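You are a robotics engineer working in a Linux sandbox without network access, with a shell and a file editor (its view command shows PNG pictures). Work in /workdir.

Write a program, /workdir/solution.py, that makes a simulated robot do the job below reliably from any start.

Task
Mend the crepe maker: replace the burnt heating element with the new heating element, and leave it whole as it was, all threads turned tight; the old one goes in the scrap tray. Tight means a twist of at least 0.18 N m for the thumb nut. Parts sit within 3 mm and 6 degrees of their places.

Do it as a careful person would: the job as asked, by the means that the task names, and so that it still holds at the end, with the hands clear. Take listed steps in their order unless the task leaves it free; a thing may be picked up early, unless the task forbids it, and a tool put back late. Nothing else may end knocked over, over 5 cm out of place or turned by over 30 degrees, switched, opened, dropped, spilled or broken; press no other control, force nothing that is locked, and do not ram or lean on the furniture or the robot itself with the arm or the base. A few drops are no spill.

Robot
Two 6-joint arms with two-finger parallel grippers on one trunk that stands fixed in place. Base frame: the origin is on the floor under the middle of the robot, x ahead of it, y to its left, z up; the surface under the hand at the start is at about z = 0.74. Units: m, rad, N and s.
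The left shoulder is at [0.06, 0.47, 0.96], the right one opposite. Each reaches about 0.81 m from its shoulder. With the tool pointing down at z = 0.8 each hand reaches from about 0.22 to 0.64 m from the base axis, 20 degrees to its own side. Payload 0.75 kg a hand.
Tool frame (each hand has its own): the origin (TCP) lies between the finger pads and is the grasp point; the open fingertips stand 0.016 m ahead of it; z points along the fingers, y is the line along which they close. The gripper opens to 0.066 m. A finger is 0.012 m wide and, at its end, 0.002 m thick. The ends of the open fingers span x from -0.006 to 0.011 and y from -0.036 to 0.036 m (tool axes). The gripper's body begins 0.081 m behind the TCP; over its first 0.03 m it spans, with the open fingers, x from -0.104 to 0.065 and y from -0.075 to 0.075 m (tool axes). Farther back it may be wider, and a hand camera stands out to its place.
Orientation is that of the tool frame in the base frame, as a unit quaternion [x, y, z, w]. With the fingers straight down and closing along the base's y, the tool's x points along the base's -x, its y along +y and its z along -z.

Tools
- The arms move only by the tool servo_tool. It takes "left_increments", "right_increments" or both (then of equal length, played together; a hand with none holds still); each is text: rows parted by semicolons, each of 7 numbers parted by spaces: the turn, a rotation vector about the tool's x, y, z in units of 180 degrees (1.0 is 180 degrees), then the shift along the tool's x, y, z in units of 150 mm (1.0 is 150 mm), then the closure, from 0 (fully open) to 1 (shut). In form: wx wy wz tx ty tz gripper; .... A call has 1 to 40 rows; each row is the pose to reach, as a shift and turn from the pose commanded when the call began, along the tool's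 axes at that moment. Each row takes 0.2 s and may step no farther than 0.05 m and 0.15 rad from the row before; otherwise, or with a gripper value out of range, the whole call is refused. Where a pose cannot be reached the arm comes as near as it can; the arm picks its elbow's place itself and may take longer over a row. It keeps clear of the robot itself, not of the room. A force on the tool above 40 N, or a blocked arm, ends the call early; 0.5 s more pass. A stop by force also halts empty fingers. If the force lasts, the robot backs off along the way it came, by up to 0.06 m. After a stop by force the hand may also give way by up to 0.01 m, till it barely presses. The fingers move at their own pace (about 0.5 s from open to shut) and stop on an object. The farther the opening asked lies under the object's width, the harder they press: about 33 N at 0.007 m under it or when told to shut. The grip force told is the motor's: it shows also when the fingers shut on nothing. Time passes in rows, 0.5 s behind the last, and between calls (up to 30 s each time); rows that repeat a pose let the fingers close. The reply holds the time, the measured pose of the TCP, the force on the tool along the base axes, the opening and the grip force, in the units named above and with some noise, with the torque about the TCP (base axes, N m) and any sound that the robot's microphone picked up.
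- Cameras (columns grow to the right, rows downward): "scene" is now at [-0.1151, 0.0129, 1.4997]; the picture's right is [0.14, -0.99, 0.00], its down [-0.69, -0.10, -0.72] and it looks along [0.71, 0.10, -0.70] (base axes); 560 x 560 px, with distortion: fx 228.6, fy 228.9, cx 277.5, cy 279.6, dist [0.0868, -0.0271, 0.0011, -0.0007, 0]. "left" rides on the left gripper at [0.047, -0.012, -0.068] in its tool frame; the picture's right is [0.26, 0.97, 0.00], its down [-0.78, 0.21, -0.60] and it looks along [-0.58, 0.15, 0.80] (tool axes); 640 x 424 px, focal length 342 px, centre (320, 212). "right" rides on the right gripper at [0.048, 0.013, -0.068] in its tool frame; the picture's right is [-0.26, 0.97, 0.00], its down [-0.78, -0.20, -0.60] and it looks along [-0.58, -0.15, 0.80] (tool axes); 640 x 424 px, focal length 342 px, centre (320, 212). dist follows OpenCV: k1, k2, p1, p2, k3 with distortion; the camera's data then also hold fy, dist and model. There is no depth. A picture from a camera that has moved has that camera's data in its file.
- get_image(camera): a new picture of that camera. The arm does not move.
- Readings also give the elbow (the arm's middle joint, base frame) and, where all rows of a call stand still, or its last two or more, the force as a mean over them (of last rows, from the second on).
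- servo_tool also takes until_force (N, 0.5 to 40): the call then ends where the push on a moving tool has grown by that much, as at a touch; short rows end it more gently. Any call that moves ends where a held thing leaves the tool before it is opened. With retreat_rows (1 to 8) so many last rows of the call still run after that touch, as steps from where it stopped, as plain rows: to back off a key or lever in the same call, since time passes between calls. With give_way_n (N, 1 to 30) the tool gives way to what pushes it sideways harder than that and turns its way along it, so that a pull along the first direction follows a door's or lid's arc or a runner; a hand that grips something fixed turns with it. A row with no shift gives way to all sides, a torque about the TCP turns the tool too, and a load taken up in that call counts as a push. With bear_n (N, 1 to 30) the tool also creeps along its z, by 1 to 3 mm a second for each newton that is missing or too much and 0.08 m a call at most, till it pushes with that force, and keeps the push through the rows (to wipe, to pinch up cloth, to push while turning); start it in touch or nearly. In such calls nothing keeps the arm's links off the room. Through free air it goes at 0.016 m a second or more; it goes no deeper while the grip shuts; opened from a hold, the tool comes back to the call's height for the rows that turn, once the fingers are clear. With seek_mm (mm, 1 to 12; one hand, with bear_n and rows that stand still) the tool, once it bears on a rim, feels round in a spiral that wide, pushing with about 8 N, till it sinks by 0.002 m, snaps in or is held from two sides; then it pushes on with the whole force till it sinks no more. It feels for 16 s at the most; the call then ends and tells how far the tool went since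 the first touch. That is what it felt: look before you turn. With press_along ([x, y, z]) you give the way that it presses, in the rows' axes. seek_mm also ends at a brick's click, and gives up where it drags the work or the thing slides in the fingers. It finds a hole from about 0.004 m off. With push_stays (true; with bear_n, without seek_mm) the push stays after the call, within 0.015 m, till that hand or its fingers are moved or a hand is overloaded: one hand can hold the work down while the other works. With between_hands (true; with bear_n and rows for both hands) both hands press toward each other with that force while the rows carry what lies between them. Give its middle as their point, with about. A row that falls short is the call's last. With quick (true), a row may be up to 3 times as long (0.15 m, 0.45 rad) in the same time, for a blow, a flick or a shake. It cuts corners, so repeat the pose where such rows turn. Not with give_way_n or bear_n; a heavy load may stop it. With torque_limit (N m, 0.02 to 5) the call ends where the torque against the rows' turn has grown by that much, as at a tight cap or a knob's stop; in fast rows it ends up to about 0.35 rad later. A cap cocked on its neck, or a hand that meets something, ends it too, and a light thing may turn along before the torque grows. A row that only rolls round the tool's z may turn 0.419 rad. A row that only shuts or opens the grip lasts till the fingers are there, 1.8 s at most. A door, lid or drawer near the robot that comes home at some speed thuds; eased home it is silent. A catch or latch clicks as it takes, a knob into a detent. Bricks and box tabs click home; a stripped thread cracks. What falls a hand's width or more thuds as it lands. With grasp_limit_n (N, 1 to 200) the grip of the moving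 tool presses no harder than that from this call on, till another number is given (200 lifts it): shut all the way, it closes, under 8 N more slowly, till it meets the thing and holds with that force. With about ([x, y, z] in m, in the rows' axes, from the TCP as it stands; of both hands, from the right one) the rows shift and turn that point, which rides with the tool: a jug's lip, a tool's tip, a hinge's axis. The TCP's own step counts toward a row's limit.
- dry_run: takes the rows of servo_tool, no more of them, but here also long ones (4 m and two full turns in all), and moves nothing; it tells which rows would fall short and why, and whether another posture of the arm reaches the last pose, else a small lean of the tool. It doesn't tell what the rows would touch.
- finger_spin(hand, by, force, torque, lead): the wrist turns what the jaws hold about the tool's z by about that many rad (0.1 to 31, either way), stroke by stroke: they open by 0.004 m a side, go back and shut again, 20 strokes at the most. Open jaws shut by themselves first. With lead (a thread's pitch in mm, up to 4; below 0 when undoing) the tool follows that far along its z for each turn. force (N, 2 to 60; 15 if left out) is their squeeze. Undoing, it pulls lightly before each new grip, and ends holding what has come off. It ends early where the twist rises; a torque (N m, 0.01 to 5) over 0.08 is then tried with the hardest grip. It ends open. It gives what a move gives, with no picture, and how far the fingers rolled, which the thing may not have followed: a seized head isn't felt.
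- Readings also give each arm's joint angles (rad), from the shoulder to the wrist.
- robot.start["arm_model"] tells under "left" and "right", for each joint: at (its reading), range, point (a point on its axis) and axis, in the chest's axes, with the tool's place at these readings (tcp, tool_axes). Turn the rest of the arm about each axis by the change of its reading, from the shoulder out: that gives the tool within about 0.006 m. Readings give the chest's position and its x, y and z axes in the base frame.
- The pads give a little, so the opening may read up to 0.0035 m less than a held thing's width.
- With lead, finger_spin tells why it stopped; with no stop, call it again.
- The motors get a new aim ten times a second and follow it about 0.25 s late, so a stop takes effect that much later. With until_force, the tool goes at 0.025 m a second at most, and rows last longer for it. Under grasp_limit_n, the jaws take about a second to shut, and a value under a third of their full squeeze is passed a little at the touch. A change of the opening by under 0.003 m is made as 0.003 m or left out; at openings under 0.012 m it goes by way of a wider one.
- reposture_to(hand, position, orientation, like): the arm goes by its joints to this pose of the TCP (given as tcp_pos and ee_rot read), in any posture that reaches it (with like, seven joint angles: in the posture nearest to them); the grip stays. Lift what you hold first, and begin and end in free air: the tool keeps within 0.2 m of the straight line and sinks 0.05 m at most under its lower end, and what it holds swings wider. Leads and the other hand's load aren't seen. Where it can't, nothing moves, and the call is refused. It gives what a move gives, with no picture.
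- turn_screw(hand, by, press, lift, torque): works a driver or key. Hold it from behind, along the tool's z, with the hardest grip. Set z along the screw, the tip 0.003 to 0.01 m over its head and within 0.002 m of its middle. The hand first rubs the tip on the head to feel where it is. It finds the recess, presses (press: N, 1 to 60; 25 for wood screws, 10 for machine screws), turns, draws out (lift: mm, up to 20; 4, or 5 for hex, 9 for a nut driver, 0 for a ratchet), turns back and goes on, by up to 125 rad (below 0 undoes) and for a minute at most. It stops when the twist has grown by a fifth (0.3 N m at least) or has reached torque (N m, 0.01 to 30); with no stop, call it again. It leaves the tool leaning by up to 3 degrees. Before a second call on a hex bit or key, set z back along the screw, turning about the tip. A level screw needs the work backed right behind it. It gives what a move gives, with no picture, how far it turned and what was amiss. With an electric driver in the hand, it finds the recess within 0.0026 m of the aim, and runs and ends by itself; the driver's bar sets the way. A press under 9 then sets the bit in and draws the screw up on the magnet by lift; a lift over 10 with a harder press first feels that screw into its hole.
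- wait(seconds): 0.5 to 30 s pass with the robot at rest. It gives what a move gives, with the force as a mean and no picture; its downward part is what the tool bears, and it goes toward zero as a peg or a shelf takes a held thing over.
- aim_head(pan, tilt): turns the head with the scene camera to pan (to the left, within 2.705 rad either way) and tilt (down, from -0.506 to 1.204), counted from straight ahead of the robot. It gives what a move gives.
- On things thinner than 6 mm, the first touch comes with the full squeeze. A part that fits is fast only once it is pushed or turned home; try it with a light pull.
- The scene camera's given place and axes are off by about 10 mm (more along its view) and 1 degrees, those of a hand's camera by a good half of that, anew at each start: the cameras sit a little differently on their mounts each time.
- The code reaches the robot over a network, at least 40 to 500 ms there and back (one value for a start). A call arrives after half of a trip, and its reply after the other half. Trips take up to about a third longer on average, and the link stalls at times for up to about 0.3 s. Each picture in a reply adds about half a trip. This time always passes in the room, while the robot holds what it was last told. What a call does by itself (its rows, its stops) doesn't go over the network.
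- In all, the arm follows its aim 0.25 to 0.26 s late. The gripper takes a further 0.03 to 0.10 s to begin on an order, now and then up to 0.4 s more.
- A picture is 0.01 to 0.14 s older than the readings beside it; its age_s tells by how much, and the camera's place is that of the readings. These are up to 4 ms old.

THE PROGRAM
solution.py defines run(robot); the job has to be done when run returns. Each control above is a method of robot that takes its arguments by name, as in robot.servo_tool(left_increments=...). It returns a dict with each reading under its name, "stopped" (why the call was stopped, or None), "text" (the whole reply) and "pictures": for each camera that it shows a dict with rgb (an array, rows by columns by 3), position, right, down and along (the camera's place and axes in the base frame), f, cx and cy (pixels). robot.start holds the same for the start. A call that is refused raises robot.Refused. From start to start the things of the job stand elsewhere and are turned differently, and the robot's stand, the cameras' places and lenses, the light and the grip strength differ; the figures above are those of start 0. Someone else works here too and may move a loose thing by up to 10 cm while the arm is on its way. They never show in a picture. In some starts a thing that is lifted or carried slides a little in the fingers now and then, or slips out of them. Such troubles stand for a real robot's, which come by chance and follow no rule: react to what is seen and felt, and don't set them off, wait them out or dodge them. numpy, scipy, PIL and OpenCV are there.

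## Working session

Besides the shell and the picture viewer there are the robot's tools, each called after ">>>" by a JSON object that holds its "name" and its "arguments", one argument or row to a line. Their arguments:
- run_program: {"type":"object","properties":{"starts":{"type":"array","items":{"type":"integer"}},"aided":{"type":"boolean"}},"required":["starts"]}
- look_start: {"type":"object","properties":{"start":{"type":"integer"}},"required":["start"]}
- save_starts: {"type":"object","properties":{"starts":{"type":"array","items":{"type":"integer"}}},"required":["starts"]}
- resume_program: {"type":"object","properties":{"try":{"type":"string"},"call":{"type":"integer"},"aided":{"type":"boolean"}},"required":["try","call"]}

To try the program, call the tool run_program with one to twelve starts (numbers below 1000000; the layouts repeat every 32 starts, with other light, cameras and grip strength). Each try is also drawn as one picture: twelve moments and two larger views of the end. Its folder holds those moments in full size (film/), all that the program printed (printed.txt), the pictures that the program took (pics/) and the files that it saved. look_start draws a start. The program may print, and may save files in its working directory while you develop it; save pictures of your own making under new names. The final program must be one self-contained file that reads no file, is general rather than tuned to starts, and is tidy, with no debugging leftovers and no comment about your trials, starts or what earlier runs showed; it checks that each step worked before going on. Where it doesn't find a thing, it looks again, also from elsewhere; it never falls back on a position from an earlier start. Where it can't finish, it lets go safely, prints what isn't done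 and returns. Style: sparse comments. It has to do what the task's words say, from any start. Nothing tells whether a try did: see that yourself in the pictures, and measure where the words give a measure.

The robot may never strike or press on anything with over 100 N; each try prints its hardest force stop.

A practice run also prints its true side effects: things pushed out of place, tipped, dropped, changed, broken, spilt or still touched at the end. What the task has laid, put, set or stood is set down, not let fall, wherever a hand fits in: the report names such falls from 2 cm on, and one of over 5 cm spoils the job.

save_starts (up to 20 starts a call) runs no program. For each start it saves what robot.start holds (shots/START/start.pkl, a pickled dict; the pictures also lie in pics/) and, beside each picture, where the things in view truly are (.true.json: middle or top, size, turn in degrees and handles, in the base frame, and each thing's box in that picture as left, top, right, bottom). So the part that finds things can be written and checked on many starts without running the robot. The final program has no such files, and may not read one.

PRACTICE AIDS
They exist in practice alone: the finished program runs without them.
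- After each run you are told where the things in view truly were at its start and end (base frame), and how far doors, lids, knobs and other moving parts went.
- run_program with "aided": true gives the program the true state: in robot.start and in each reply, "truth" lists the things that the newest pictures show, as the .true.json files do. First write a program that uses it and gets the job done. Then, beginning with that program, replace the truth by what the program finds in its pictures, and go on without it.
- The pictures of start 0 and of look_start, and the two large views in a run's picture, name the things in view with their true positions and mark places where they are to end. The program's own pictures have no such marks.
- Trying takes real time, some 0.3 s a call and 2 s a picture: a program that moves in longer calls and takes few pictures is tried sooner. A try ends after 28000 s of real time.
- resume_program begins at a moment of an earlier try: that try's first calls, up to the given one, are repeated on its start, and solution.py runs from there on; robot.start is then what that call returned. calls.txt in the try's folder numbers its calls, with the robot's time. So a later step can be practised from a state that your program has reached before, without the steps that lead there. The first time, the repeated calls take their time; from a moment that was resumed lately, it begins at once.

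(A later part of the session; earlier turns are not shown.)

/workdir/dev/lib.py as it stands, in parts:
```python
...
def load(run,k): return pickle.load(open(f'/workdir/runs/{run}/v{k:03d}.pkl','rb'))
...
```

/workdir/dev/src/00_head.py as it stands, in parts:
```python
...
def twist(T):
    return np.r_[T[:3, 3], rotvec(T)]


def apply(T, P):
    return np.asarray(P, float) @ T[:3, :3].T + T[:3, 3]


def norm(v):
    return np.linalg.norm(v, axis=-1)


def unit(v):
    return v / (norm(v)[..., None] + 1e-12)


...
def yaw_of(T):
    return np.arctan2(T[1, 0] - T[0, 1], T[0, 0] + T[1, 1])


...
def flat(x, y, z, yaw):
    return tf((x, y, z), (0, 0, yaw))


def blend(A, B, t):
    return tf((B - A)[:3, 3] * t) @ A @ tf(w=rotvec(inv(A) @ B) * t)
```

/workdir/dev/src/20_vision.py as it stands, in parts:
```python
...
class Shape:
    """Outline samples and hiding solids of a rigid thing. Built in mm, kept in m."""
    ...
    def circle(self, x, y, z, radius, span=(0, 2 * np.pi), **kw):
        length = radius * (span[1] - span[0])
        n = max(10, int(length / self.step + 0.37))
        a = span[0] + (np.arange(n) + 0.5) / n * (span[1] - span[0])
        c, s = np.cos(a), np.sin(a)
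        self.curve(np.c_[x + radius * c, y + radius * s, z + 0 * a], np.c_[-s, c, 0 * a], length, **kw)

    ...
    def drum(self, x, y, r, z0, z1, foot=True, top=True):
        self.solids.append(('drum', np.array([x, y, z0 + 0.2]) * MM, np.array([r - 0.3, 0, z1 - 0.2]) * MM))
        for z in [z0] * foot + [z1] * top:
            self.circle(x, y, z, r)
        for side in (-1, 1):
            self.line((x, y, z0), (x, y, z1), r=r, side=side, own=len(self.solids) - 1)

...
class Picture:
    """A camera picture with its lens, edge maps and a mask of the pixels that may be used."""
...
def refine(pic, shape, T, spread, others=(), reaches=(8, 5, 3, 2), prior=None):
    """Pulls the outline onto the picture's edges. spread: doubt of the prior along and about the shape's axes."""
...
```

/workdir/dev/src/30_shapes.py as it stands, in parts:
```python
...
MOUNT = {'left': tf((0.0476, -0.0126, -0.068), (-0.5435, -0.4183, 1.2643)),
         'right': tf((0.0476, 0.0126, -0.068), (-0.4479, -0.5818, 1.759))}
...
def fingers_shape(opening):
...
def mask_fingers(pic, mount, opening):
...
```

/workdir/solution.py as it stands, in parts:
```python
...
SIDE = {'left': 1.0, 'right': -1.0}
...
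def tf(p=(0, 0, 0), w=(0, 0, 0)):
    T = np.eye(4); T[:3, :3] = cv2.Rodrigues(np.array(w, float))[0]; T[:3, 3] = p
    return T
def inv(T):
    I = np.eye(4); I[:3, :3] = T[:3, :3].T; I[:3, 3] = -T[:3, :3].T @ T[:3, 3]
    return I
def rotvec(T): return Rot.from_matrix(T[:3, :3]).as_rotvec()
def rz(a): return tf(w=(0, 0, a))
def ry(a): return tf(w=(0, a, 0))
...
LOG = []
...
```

```bash
cd /workdir/dev; cat > src/10_kin.py <<'E'


# ---------------------------------------------------------------- arm geometry

LOW = np.array([-3.0, -1.75, 0.2, -3.0, 0.12, -3.0])
HIGH = np.array([3.0, 1.2, 3.05, 3.0, 2.17, 3.0])
UPPER, FORE, HAND = np.array([0.05955, 0, 0.3]), 0.3, 0.1998


def shoulder(side):
    return np.array([0.06, 0.47 * side, 0.96])


def links(side, q):
    A = [tf(shoulder(side), (0, 0, -side * q[0]))]
    A.append(A[-1] @ ry(q[1]))
    A.append(A[-1] @ tf(UPPER, (0, q[2], 0)))
    A.append(A[-1] @ tf((0, 0, FORE), (0, 0, -side * q[3])))
    A.append(A[-1] @ ry(q[4]))
    A.append(A[-1] @ tf((0, 0, HAND), (0, 0, -side * q[5])))
    return A


def forward(side, q):
    return links(side, q)[-1]


def jacobian(side, q):
    A = links(side, q)
    axes = np.array([T[:3, 1] if i in (1, 2, 4) else -side * T[:3, 2] for i, T in enumerate(A)])
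    return np.c_[np.cross(axes, [(A[-1] - T)[:3, 3] for T in A]), axes].T


def inverse(side, T):
    """Joints for a tool pose, elbow up; NaN where the wrist is out of reach."""
    w = T[:3, 3] - HAND * T[:3, 2] - shoulder(side)
    upper, crook = norm(UPPER), np.arctan2(UPPER[0], UPPER[2])
    cosine = (w @ w - upper ** 2 - FORE ** 2) / (2 * upper * FORE)
    if abs(cosine) > 1:
        return np.full(6, np.nan)
    bend, waist = np.arccos(cosine), np.arctan2(w[1], w[0])
    lift = np.arctan2(norm(w[:2]), w[2]) - np.arctan2(FORE * np.sin(bend), upper + FORE * cosine) - crook
    R = inv(rz(waist) @ ry(lift + bend + crook)) @ T
    return np.array([-side * waist, lift, bend + crook, -side * np.arctan2(R[1, 2], R[0, 2]),
                     np.arccos(np.clip(R[2, 2], -1, 1)), -side * np.arctan2(R[2, 1], -R[2, 0])])


def down(p, yaw=0.0, pitch=0.0):
    """Fingers down. At yaw 0 they close along y and the camera looks along +x; pitch tips them that way."""
    return tf(p) @ rz(yaw) @ ry(np.pi - pitch)
E
cat > src/40_arm.py <<'E'


# ---------------------------------------------------------------- the robot

class Trouble(Exception):
    pass


FRICTION = np.array([5, 9, 7, 4, 3, 6]) * 1e-3
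OPEN = 0.066


def closure(opening):
    return float(np.clip(1 - opening / OPEN, 0, 1))


class Rig:
    def __init__(self, robot):
        self.robot, self.now = robot, robot.start
        self.left, self.right = Arm(self, 'left'), Arm(self, 'right')

    def call(self, tool, **arguments):
        self.now = getattr(self.robot, tool)(**arguments)
        return self.now

    def picture(self, camera):
        return Picture(self.robot.get_image(camera=camera)['pictures'][camera])

    def play(self, aims, **options):
        """Plays commanded poses, a list for each arm. False if it was cut short."""
        count = max(len(path) for path in aims.values())
        aims = {arm: list(path) + [path[-1]] * (count - len(path)) for arm, path in aims.items()}
        for k in range(0, count, 40):
            rows = {arm.name + '_increments': arm.rows(path[k:k + 40]) for arm, path in aims.items()}
            reply = self.call('servo_tool', **rows, **options)
            cut = bool(reply['stopped']) or 'out of reach' in reply['text']
            for arm, path in aims.items():
                arm.aim = path[k:k + 40][-1]
                if cut or {'bear_n', 'give_way_n'} & set(options):
                    arm.resync()
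            if cut:
                return False
        return True


class Arm:
    """One arm. Poses are true ones: what the joints read, corrected by what the camera has shown."""

    def __init__(self, rig, name):
        self.rig, self.name, self.side = rig, name, SIDE[name]
        self.aim = self.read_pose()
        self.grip = closure(self.opening)
        self.mount = MOUNT[name]
        self.error = np.zeros(12)
        self.doubt = np.diag(np.square([0.02, 0.012, 0.018, 0.05, 0.04, 0.05] + [0.7 * MM] * 3 + [0.2 * DEG] * 3
                                       + [1.0] * 6))
        self.anchor = self.anchor_pose = None

    def read(self, what):
        return self.rig.now[self.name + '_' + what]

    def read_pose(self):
        return tf(self.read('tcp_pos'), Rotation.from_quat(self.read('ee_rot')).as_rotvec())

    @property
    def opening(self):
        return self.read('opening')

    def joints_of(self, T):
        q = inverse(self.side, T)
        read = np.delete(self.read('joint angles'), 2)
        return q if np.abs(q - read).max() < 0.1 else read

    @property
    def q(self):
        return self.joints_of(self.read_pose())

    def true(self, q):
        return forward(self.side, q + self.error[:6])

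    @property
    def pose(self):
        return self.true(self.q)

    def solve(self, T):
        return inverse(self.side, T) - self.error[:6]

    def reaches(self, T, margin=0.0):
        q = self.solve(T)
        return bool(np.all(q > LOW + margin) and np.all(q < HIGH - margin))

    def resync(self):
        self.aim = self.read_pose()

    def rows(self, path):
        back = inv(self.aim)
        return '; '.join(' '.join('%.6f' % v for v in (*rotvec(back @ T) / np.pi, *(back @ T)[:3, 3] / 0.15, self.grip))
                         for T in path)

    def aims(self, joints):
        """Commands that lead each joint by its friction, so that the tool follows the path."""
        q, lead, out = self.q, self.joints_of(self.aim) - self.q, []
        for target in joints:
            lead = np.where(np.abs(target - q) > 3e-4, np.sign(target - q) * FRICTION, lead)
            q = target
            out.append(forward(self.side, q + lead))
        return out

    def swing_path(self, T):
        a, b = self.q, self.solve(T)
        if not self.reaches(T):
            raise Trouble('a pose is out of reach of the %s arm' % self.name)
        for n in range(1, 200):
            joints = [a + (b - a) * k / n for k in range(n + 1)]
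            poses = [forward(self.side, q) for q in joints]
            steps = np.array([twist(inv(A) @ B) for A, B in zip(poses, poses[1:])])
            if norm(steps[:, :3]).max() < 0.03 and norm(steps[:, 3:]).max() < 0.115:
                return self.aims(joints[1:])

    def line_path(self, T, step=0.02):
        A = self.pose
        move = twist(inv(A) @ T)
        n = int(max(norm(move[:3]) / step, norm(move[3:]) / 0.1)) + 1
        joints = [self.solve(blend(A, T, k / n)) for k in range(1, n + 1)]
        if np.isnan(joints).any():
            raise Trouble('a path is out of reach of the %s arm' % self.name)
        return self.aims(joints)

    def swing(self, T, **options):
        return self.rig.play({self: self.swing_path(T)}, **options)

    def line(self, T, step=0.02, **options):
        return self.rig.play({self: self.line_path(T, step)}, **options)

    def hold(self, rows=2, **options):
        return self.rig.play({self: [self.aim] * rows}, **options)

    def fingers(self, opening, **options):
        self.grip = closure(opening)
        self.hold(1, **options)

    def settle(self, T, tolerance=1.0 * MM, tries=4):
        for _ in range(tries):
            miss = twist(inv(self.pose) @ T)
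            if norm(miss[:3]) < tolerance and norm(miss[3:]) < 0.02:
                return True
            need = self.solve(T) - self.q
            aim = self.joints_of(self.aim)
            lead = aim - self.q
            turned = (np.sign(lead) != np.sign(need)) & (np.abs(need) > 2e-3)
            self.rig.play({self: [forward(self.side, aim + need + turned * np.sign(need) * 1.5 * FRICTION)]})
        return False

    # the camera

    def camera(self, q):
        return self.true(q) @ tf(self.error[6:9], self.error[9:]) @ self.mount

    def look(self, mask=True):
        pic = self.rig.picture(self.name)
        pic.q = self.joints_of(pic.told @ inv(MOUNT[self.name]))
        pic.pose = self.camera(pic.q)
        if mask:
            mask_fingers(pic, self.mount, self.opening)
        return pic

    def view(self, target, distance, yaw, pitch=0.0, row=0.25):
        """The tool pose that shows a point above the middle of the picture."""
        T = down((0, 0, 0), yaw, pitch)
        return tf(np.asarray(target) - apply(T @ self.mount, unit(np.array([0, -row, 1])) * distance)) @ T

    def find_mount(self):
        """Finds where the camera sits, from the fingers' outline at two openings."""
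        prior, spread = inv(MOUNT[self.name]), np.array([4 * MM] * 3 + [0.4 * DEG] * 3)
        stiff = np.diag(spread ** -2)
        for opening in (OPEN, 0.036):
            self.fingers(opening)
            pic, shape = self.look(mask=False), fingers_shape(self.opening)
            starts = swing(pic, shape, prior, zooms=(0.88, 0.94, 1, 1.06, 1.12), keep=8) if opening == OPEN else [prior]
            fit = max((refine(pic, shape, T, stiff, reaches=(12, 8, 5, 3, 2), prior=prior) for T in starts),
                      key=lambda f: f.count)
            if fit.share < 0.8:
                self.fingers(OPEN)
                return False
            prior, stiff = fit.T, stiff + fit.info
        self.mount = inv(prior)
        self.fingers(OPEN)
        return True

    def learn(self, pic, fit, name, place):
        """Kalman update of the joint offsets from a view of a thing that stands level at a known height."""
        P = self.doubt
        if self.anchor != name:
            self.anchor, self.anchor_pose = name, place
            P[12:], P[:, 12:] = 0, 0
            P[12:, 12:] = np.diag(np.square([0.05, 0.05, 1.0 * MM, 0.15 * DEG, 0.15 * DEG, 0.3]))
        P[:6, :6] += np.eye(6) * 0.7e-3 ** 2
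        error, anchor = self.error.copy(), self.anchor_pose

        def residual(x):
            self.error = error + x[:12]
            return twist(inv(fit.T) @ inv(self.camera(pic.q)) @ anchor @ tf(x[12:15], x[15:]))

        R = 4 * np.linalg.inv(fit.info + np.eye(6)) + np.diag(np.square([0.4 * MM] * 3 + [0.1 * DEG] * 3))
        x = np.zeros(18)
        for _ in range(2):
            r = residual(x)
            H = np.array([(residual(x + 1e-5 * e) - r) / 1e-5 for e in np.eye(18)]).T
            K = P @ H.T @ np.linalg.inv(H @ P @ H.T + R)
            x = K @ (H @ x - r)
        self.error, self.anchor_pose = error + x[:12], anchor @ tf(x[12:15], x[15:])
        self.doubt = P - K @ H @ P
        pic.pose = self.camera(pic.q)
E
cat > devhead.py <<'E'


# ---------------------------------------------------------------- development only
import pickle, os, time
np.set_printoptions(precision=4, suppress=True, linewidth=200)
LOGF = open('log.txt', 'a'); LOG = []; NPIC = [0]
def log(*a):
    print(*a, file=LOGF, flush=True)
def say(*a):
    print(*a); log(*a)
def extra(r):
    return ' | '.join(l for l in r['text'].split('\n') if not l.startswith(('left_', 'right_', 'chest', 'head', 'clock')) and 'joints allow' not in l)
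def mmdeg(T):
    return np.round(twist(T) * [1e3, 1e3, 1e3, 1 / DEG, 1 / DEG, 1 / DEG], 1)
NCALL = [0]
def _call(self, tool, **kw):
    r = getattr(self.robot, tool)(**kw); NCALL[0] += 1
    if 'left_tcp_pos' in r: self.now = r
    hs = [h for h in SIDE if h + '_increments' in kw or kw.get('hand') == h] or (list(SIDE) if tool == 'wait' else [])
    opts = {k: (v if 'incr' not in k else v.count(';') + 1) for k, v in kw.items()}
    s = '#%d %.1f %s %s' % (NCALL[0], r.get('clock', 0), tool[:6], ' '.join('%s=%s' % (k.replace('_increments', ''), v) for k, v in opts.items()))
    for h in hs:
        a = getattr(self, h)
        s += ' %s%s F%s T%s op %.1f/%.0f' % (h[0].upper(), np.round(a.pose[:3, 3] * 1e3, 1), r[h + '_force'], r[h + '_wrist_torque'], r[h + '_opening'] * 1e3, r[h + '_grip_force'])
    log(s, r['stopped'] or '', extra(r))
    return r
Rig.call = _call
def _picture(self, camera):
    r = self.robot.get_image(camera=camera); NCALL[0] += 1
    NPIC[0] += 1
    arm = getattr(self, camera, None)
    pickle.dump(dict(pic=r['pictures'][camera], cam=camera, last={k: v for k, v in self.now.items() if k != 'pictures'}, truth=r.get('truth'), call=NCALL[0],
                     mount=arm and arm.mount, error=arm and arm.error), open('v%03d.pkl' % NPIC[0], 'wb'))
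    self.truth = r.get('truth')
    log('#%d pic %d %s' % (NCALL[0], NPIC[0], camera))
    return Picture(r['pictures'][camera])
Rig.picture = _picture
def dump_state(rig, name, **more):
    st = dict(arms={h: {k: v for k, v in vars(getattr(rig, h)).items() if k != 'rig'} for h in SIDE}, more=more, call=NCALL[0])
    pickle.dump(st, open('state_%s.pkl' % name, 'wb')); say('STATE', name, 'call', NCALL[0])
def load_state(rig, path):
    st = pickle.load(open(path, 'rb'))
    for h in SIDE: vars(getattr(rig, h)).update(st['arms'][h])
    NCALL[0] = st['call']
    return st['more']
def truth(rig, name, t=None):
    return [flat(*x['centre'][:2], x['foot_top_z'][0], x['yaw'] * DEG) for x in (t or rig.truth) if x['name'] == name]
E
cat >> src/30_shapes.py <<'E'


STUD_X = 130


def add_housing(s):
    s.box((-147.1, -117, 0), (147.1, 117, 61), r=2.2, foot=False)
    for x in (-STUD_X, STUD_X):
        s.drum(x, 0, 12, 61, 103.5, top=False)


def add_plate(s):
    s.drum(0, 0, 109.4, 105.7, 114.8)
    s.drum(0, 0, 107.7, 72.5, 105.7, top=False)
    for g in (-1, 1):
        s.box((100 * g, -17.9, 103.5), (165 * g, 17.9, 109))
        s.box((157.3 * g, -27.7, 93.7), (176.8 * g, 27.7, 114.1), r=3.7)


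def add_nut(s, x=0.0, z=0.0):
    s.drum(x, 0, 13.75, z + 6.3, z + 18.1)
    s.drum(x, 0, 7.6, z, z + 6.3, top=False)
    s.circle(x, 0, z + 18.1, 3.05)


def maker_shape(nuts=(-1, 1)):
    s = Shape()
    add_housing(s)
    add_plate(s)
    for g in nuts:
        add_nut(s, g * STUD_X, 109)
    return s
E
cat > exp.sh <<'E'
#!/bin/bash
# usage: exp.sh file  -> builds solution.py from the library, dev helpers and an experiment
cd /workdir/dev; cat src/[0-8]*.py devhead.py "$1" > ../solution.py; python3 -m py_compile ../solution.py
E
chmod +x exp.sh
cat > ecommon.py <<'E'

def see(arm, shape, M, name=None, wide=False):
    pic = arm.look(); T0 = inv(pic.pose) @ M
    sg = np.array([15 * MM] * 3 + [4 * DEG] * 3)
    starts = swing(pic, shape, T0, reach=60, rolls=(-.06, 0, .06), zooms=(.96, 1, 1.04)) if wide else swing(pic, shape, T0, reach=16, keep=2)
    f = max([refine(pic, shape, T, sg, reaches=(12, 8, 5, 3, 2), prior=T0) for T in starts], key=lambda f: f.count)
    if name and f.share > .6: arm.learn(pic, f, name, M)
    say('see %.2f %d' % (f.share, f.count), mmdeg(inv(M) @ pic.pose @ f.T))
    return pic.pose @ f.T

def setup(rig):
    L, R = rig.left, rig.right
    M = truth(rig, 'crepe maker housing', rig.robot.start['truth'])[0]
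    rig.play({L: L.swing_path(down((0.36, 0.42, 0.97), 0.)), R: R.swing_path(down((0.36, -0.3, 0.95), 0.))})
    say(L.find_mount(), R.find_mount())
    S = maker_shape()
    for k, (p, d, yaw) in enumerate((((0, 0, .1), .3, -.6), ((0, 0, .1), .26, -1.6), ((-.1, 0, .1), .2, 0.4))):
        L.swing(L.view(apply(M, p), d, yaw))
        M1 = see(L, S, M, 'm', wide=True); M = L.anchor_pose
    return M
E
cat ecommon.py > e.py; cat >> e.py <<'E'
def run(robot):
    rig = Rig(robot); L = rig.left
    M = setup(rig); S = maker_shape()
    dump_state(rig, 'a', M=M)
    nut = lambda M, z: apply(M, (-0.13, 0, z))
    yaw = yaw_of(M) + np.pi / 2
    L.fingers(0.046)
    L.swing(down(nut(M, 0.16), yaw)); M = see(L, S, M, 'm')
    G = down(nut(M, 0.1165 + 0.016), yaw)
    L.line(G, 0.01); say(mmdeg(inv(G) @ L.pose), L.settle(G), mmdeg(inv(G) @ L.pose))
    M = see(L, S, M, 'm')
    G = down(nut(M, 0.1165 + 0.016), yaw); say(L.settle(G), mmdeg(inv(G) @ L.pose))
    dump_state(rig, 'b', M=M)
    for by in (-3.14, -6.28, -12, -20):
        r = rig.call('finger_spin', hand='left', by=by, force=25, lead=-1.0)
        say(by, r['clock'], r['left_opening'], mmdeg(inv(G) @ L.pose), extra(r), r['stopped'])
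        L.look(); say([t['centre'] + [t['yaw']] for t in rig.truth if 'nut' in t['name'] or 'hous' in t['name']])
E
./exp.sh e.py
```

```text
(no output)
```

>>> {"name": "run_program", "arguments": {
  "starts": [0],
  "aided": true
}}

```text
start 0: the program ran to its end; ended at 306 s after 35 calls; force stops 0; side effects: none; picture: runs/008_start0/film.png
truly, at the start (base frame, m): crepe maker housing middle [0.451, 0.2, 0.801], turned -79.0 degrees; heating element middle [0.361, -0.095, 0.752], turned -8.0 degrees; crepe plate middle [0.451, 0.2, 0.834], turned -79.0 degrees; thumb nut middle [0.427, 0.328, 0.858], turned -79.0 degrees; thumb nut middle [0.475, 0.072, 0.858], turned -79.0 degrees; maker scrap top [0.6, -0.17, 0.744], turned -90.0 degrees; leaflet middle [0.74, 0.298, 0.873], turned -88.0 degrees; scrap tray middle [0.6, -0.17, 0.751], turned -90.0 degrees
truly, at the end (base frame, m): crepe maker housing middle [0.451, 0.2, 0.801], turned -79.0 degrees; heating element middle [0.361, -0.095, 0.752], turned -8.0 degrees; crepe plate middle [0.451, 0.2, 0.834], turned -79.0 degrees; thumb nut middle [0.427, 0.328, 0.859], turned -142.0 degrees; thumb nut middle [0.475, 0.072, 0.858], turned -79.0 degrees; maker scrap top [0.6, -0.17, 0.744], turned -90.0 degrees; leaflet middle [0.74, 0.298, 0.873], turned -88.0 degrees; scrap tray middle [0.6, -0.17, 0.751], turned -90.0 degrees
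True True
see 0.96 558 [-5.9 11.3  0.1 -0.   0.   3.9]
see 0.99 382 [ 4.7 -2.4 -0.2  0.  -0.  -3. ]
see 0.96 415 [-1.   0.5 -0.5  0.1  0.  -0.3]
STATE a call 17
see 0.94 398 [-2.4  3.2 -0.3  0.1  0.   0.1]
[-0.2  0.6 -1.  -0.   0.1  0. ] True [ 0.5 -0.2  0.8 -0.1  0.1  0. ]
see 0.90 394 [-0.3 -0.6  0.1  0.  -0.  -0.1]
False [ 0.6  0.7  0.6 -0.1  0.2  0.3]
STATE b call 27
-3.14 87.5 0.0435 [-1.   1.3  3.5  0.1 -1.5  1.1] fingers rolled: -3.142 | strokes: 3 None
[[0.451, 0.2, 0.801, -79.0], [0.427, 0.328, 0.858, 99.0], [0.475, 0.072, 0.858, -79.0]]
-6.28 164.4 0.066 [  -2.3    1.1    1.1    2.3    0.5 -140.4] fingers rolled: -2.147 | strokes: 5 None
[[0.451, 0.2, 0.801, -79.0], [0.427, 0.328, 0.859, -145.0], [0.475, 0.072, 0.858, -79.0]]
-12 232.4 0.066 [  -4.6    3.5    1.3    1.     2.2 -142.5] fingers rolled: -0.14 | strokes: 2 None
[[0.451, 0.2, 0.801, -79.0], [0.427, 0.328, 0.859, -144.0], [0.475, 0.072, 0.858, -79.0]]
-20 305.6 0.066 [  0.6   1.1   0.2  -0.    2.9 -95.4] fingers rolled: -0.052 | strokes: 3 None
[[0.451, 0.2, 0.801, -79.0], [0.427, 0.328, 0.859, -142.0], [0.475, 0.072, 0.858, -79.0]]
```

```bash
cd /workdir; ls; ls dev dev/src runs; wc -l dev/src/*.py dev/*.py; cat runs/008_start0/log.txt | tail -60
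```

```text
__pycache__
dev
pics
runs
shots
solution.py
start0
dev:
ba.py
base0.py
base1.py
devhead.py
e.py
ecommon.py
exp.sh
fing.py
fric.py
kerr.py
kerr2.py
kin.py
lib.py
mk.pkl
mk.py
mont.py
src
tab.py
vm.py

dev/src:
00_head.py
10_kin.py
20_vision.py
30_shapes.py
40_arm.py

runs:
002_start1
004_start0
005_start0
006_start0
006_start2
006_start20
006_start23
006_start3
006_start8
007_start0
008_start0
   83 dev/src/00_head.py
   50 dev/src/10_kin.py
  242 dev/src/20_vision.py
   65 dev/src/30_shapes.py
  213 dev/src/40_arm.py
   29 dev/ba.py
   51 dev/base0.py
  117 dev/base1.py
   47 dev/devhead.py
   37 dev/e.py
   20 dev/ecommon.py
   39 dev/fing.py
   40 dev/fric.py
   21 dev/kerr.py
   25 dev/kerr2.py
   17 dev/kin.py
   17 dev/lib.py
   49 dev/mk.py
   15 dev/mont.py
   13 dev/tab.py
    9 dev/vm.py
 1199 total
#1 2.9 servo_ left=11 right=11 L[361.1 417.4 968.4] F[6.2, -2.4, 0.3] T[0.03, 0.07, 0.09] op 66.0/0 R[ 361.8 -300.4  951.1] F[4.5, 4.2, 0.5] T[-0.06, 0.07, -0.06] op 66.0/0  
#2 3.7 servo_ left=1 L[360.6 417.6 967.9] F[6.8, -2.1, 0.6] T[0.05, 0.09, 0.0] op 66.0/0  
#3 pic 1 left
#4 5.2 servo_ left=1 L[360.9 417.5 968.4] F[3.0, -1.7, -0.6] T[0.07, -0.08, 0.05] op 36.0/0  
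#5 pic 2 left
#6 6.3 servo_ left=1 L[360.8 417.5 968.4] F[2.7, -1.6, -0.6] T[0.06, -0.01, 0.06] op 66.0/0  
#7 7.1 servo_ right=1 R[ 360.6 -301.1  950.7] F[5.2, 4.5, 0.6] T[-0.06, 0.03, -0.07] op 66.0/0  
#8 pic 3 right
#9 8.5 servo_ right=1 R[ 360.6 -301.2  950.3] F[5.7, 3.3, 0.2] T[-0.04, 0.09, -0.09] op 36.0/0  
#10 pic 4 right
#11 9.6 servo_ right=1 R[ 360.5 -301.3  950.6] F[5.4, 3.4, -0.2] T[-0.03, 0.04, -0.1] op 66.0/0  
True True
#12 11.8 servo_ left=8 L[ 382.6  222.8 1052.1] F[-4.2, 3.9, -2.1] T[-0.08, 0.01, 0.05] op 66.0/0  
#13 pic 5 left
see 0.96 558 [-5.9 11.3  0.1 -0.   0.   3.9]
#14 14.9 servo_ left=9 L[ 447.   259.4 1015.7] F[-7.1, 3.3, -1.8] T[-0.05, -0.01, 0.1] op 66.0/0  
#15 pic 6 left
see 0.99 382 [ 4.7 -2.4 -0.2  0.  -0.  -3. ]
#16 19.7 servo_ left=18 L[415.4 279.2 960.4] F[5.7, -2.9, 0.9] T[0.04, -0.01, -0.09] op 66.0/0  
#17 pic 7 left
see 0.96 415 [-1.   0.5 -0.5  0.1  0.  -0.3]
STATE a call 17
#18 21.3 servo_ left=1 L[415.2 280.2 960.6] F[5.5, -3.6, -0.8] T[-0.04, 0.09, -0.02] op 45.9/0  
#19 22.5 servo_ left=3 L[434.3 331.6 901.3] F[0.9, -0.6, 2.6] T[-0.01, 0.08, 0.09] op 45.9/0  
#20 pic 8 left
see 0.94 398 [-2.4  3.2 -0.3  0.1  0.   0.1]
#21 24.1 servo_ left=3 L[436.2 334.5 873.3] F[1.0, 0.4, 2.8] T[0.07, 0.1, -0.07] op 45.9/0  
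#22 24.9 servo_ left=1 L[435.7 333.6 871.5] F[0.1, 1.2, 2.1] T[-0.04, 0.06, -0.05] op 45.9/0  
[-0.2  0.6 -1.  -0.   0.1  0. ] True [ 0.5 -0.2  0.8 -0.1  0.1  0. ]
#23 pic 9 left
see 0.90 394 [-0.3 -0.6  0.1  0.  -0.  -0.1]
#24 26.2 servo_ left=1 L[436.  332.9 870.8] F[5.5, -3.7, -0.2] T[0.06, 0.05, 0.05] op 45.9/0  
#25 27.0 servo_ left=1 L[435.2 333.5 871.1] F[6.4, -3.5, -1.2] T[-0.08, -0.08, 0.08] op 45.9/0  
#26 27.9 servo_ left=1 L[433.8 334.8 871.2] F[0.8, -0.4, -4.0] T[-0.01, -0.12, 0.0] op 45.9/0  
#27 28.6 servo_ left=1 L[434.9 334.6 871.7] F[1.1, -0.8, -3.5] T[0.11, 0.11, -0.01] op 45.9/0  
False [ 0.6  0.7  0.6 -0.1  0.2  0.3]
STATE b call 27
#28 87.5 finger hand=left by=-3.14 force=25 lead=-1.0 L[436.3 335.6 868.8] F[-2.5, 1.1, 1.1] T[0.03, 0.04, 0.06] op 43.5/0  fingers rolled: -3.142 | strokes: 3
-3.14 87.5 0.0435 [-1.   1.3  3.5  0.1 -1.5  1.1] fingers rolled: -3.142 | strokes: 3 None
#29 pic 10 left
[[0.451, 0.2, 0.801, -79.0], [0.427, 0.328, 0.858, 99.0], [0.475, 0.072, 0.858, -79.0]]
#30 164.4 finger hand=left by=-6.28 force=25 lead=-1.0 L[437.6 335.6 871.3] F[-0.5, 0.8, 0.4] T[0.04, -0.13, -0.05] op 66.0/0  fingers rolled: -2.147 | strokes: 5
-6.28 164.4 0.066 [  -2.3    1.1    1.1    2.3    0.5 -140.4] fingers rolled: -2.147 | strokes: 5 None
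#31 pic 11 left
[[0.451, 0.2, 0.801, -79.0], [0.427, 0.328, 0.859, -145.0], [0.475, 0.072, 0.858, -79.0]]
#32 232.4 finger hand=left by=-12 force=25 lead=-1.0 L[439.4 338.5 871. ] F[0.0, 1.4, 2.9] T[0.07, -0.05, -0.06] op 66.0/0  fingers rolled: -0.14 | strokes: 2
-12 232.4 0.066 [  -4.6    3.5    1.3    1.     2.2 -142.5] fingers rolled: -0.14 | strokes: 2 None
#33 pic 12 left
[[0.451, 0.2, 0.801, -79.0], [0.427, 0.328, 0.859, -144.0], [0.475, 0.072, 0.858, -79.0]]
#34 305.6 finger hand=left by=-20 force=25 lead=-1.0 L[434.8 335.1 872.1] F[-4.1, 1.6, 0.4] T[0.09, -0.11, -0.1] op 66.0/0  fingers rolled: -0.052 | strokes: 3
-20 305.6 0.066 [  0.6   1.1   0.2  -0.    2.9 -95.4] fingers rolled: -0.052 | strokes: 3 None
#35 pic 13 left
[[0.451, 0.2, 0.801, -79.0], [0.427, 0.328, 0.859, -142.0], [0.475, 0.072, 0.858, -79.0]]
```

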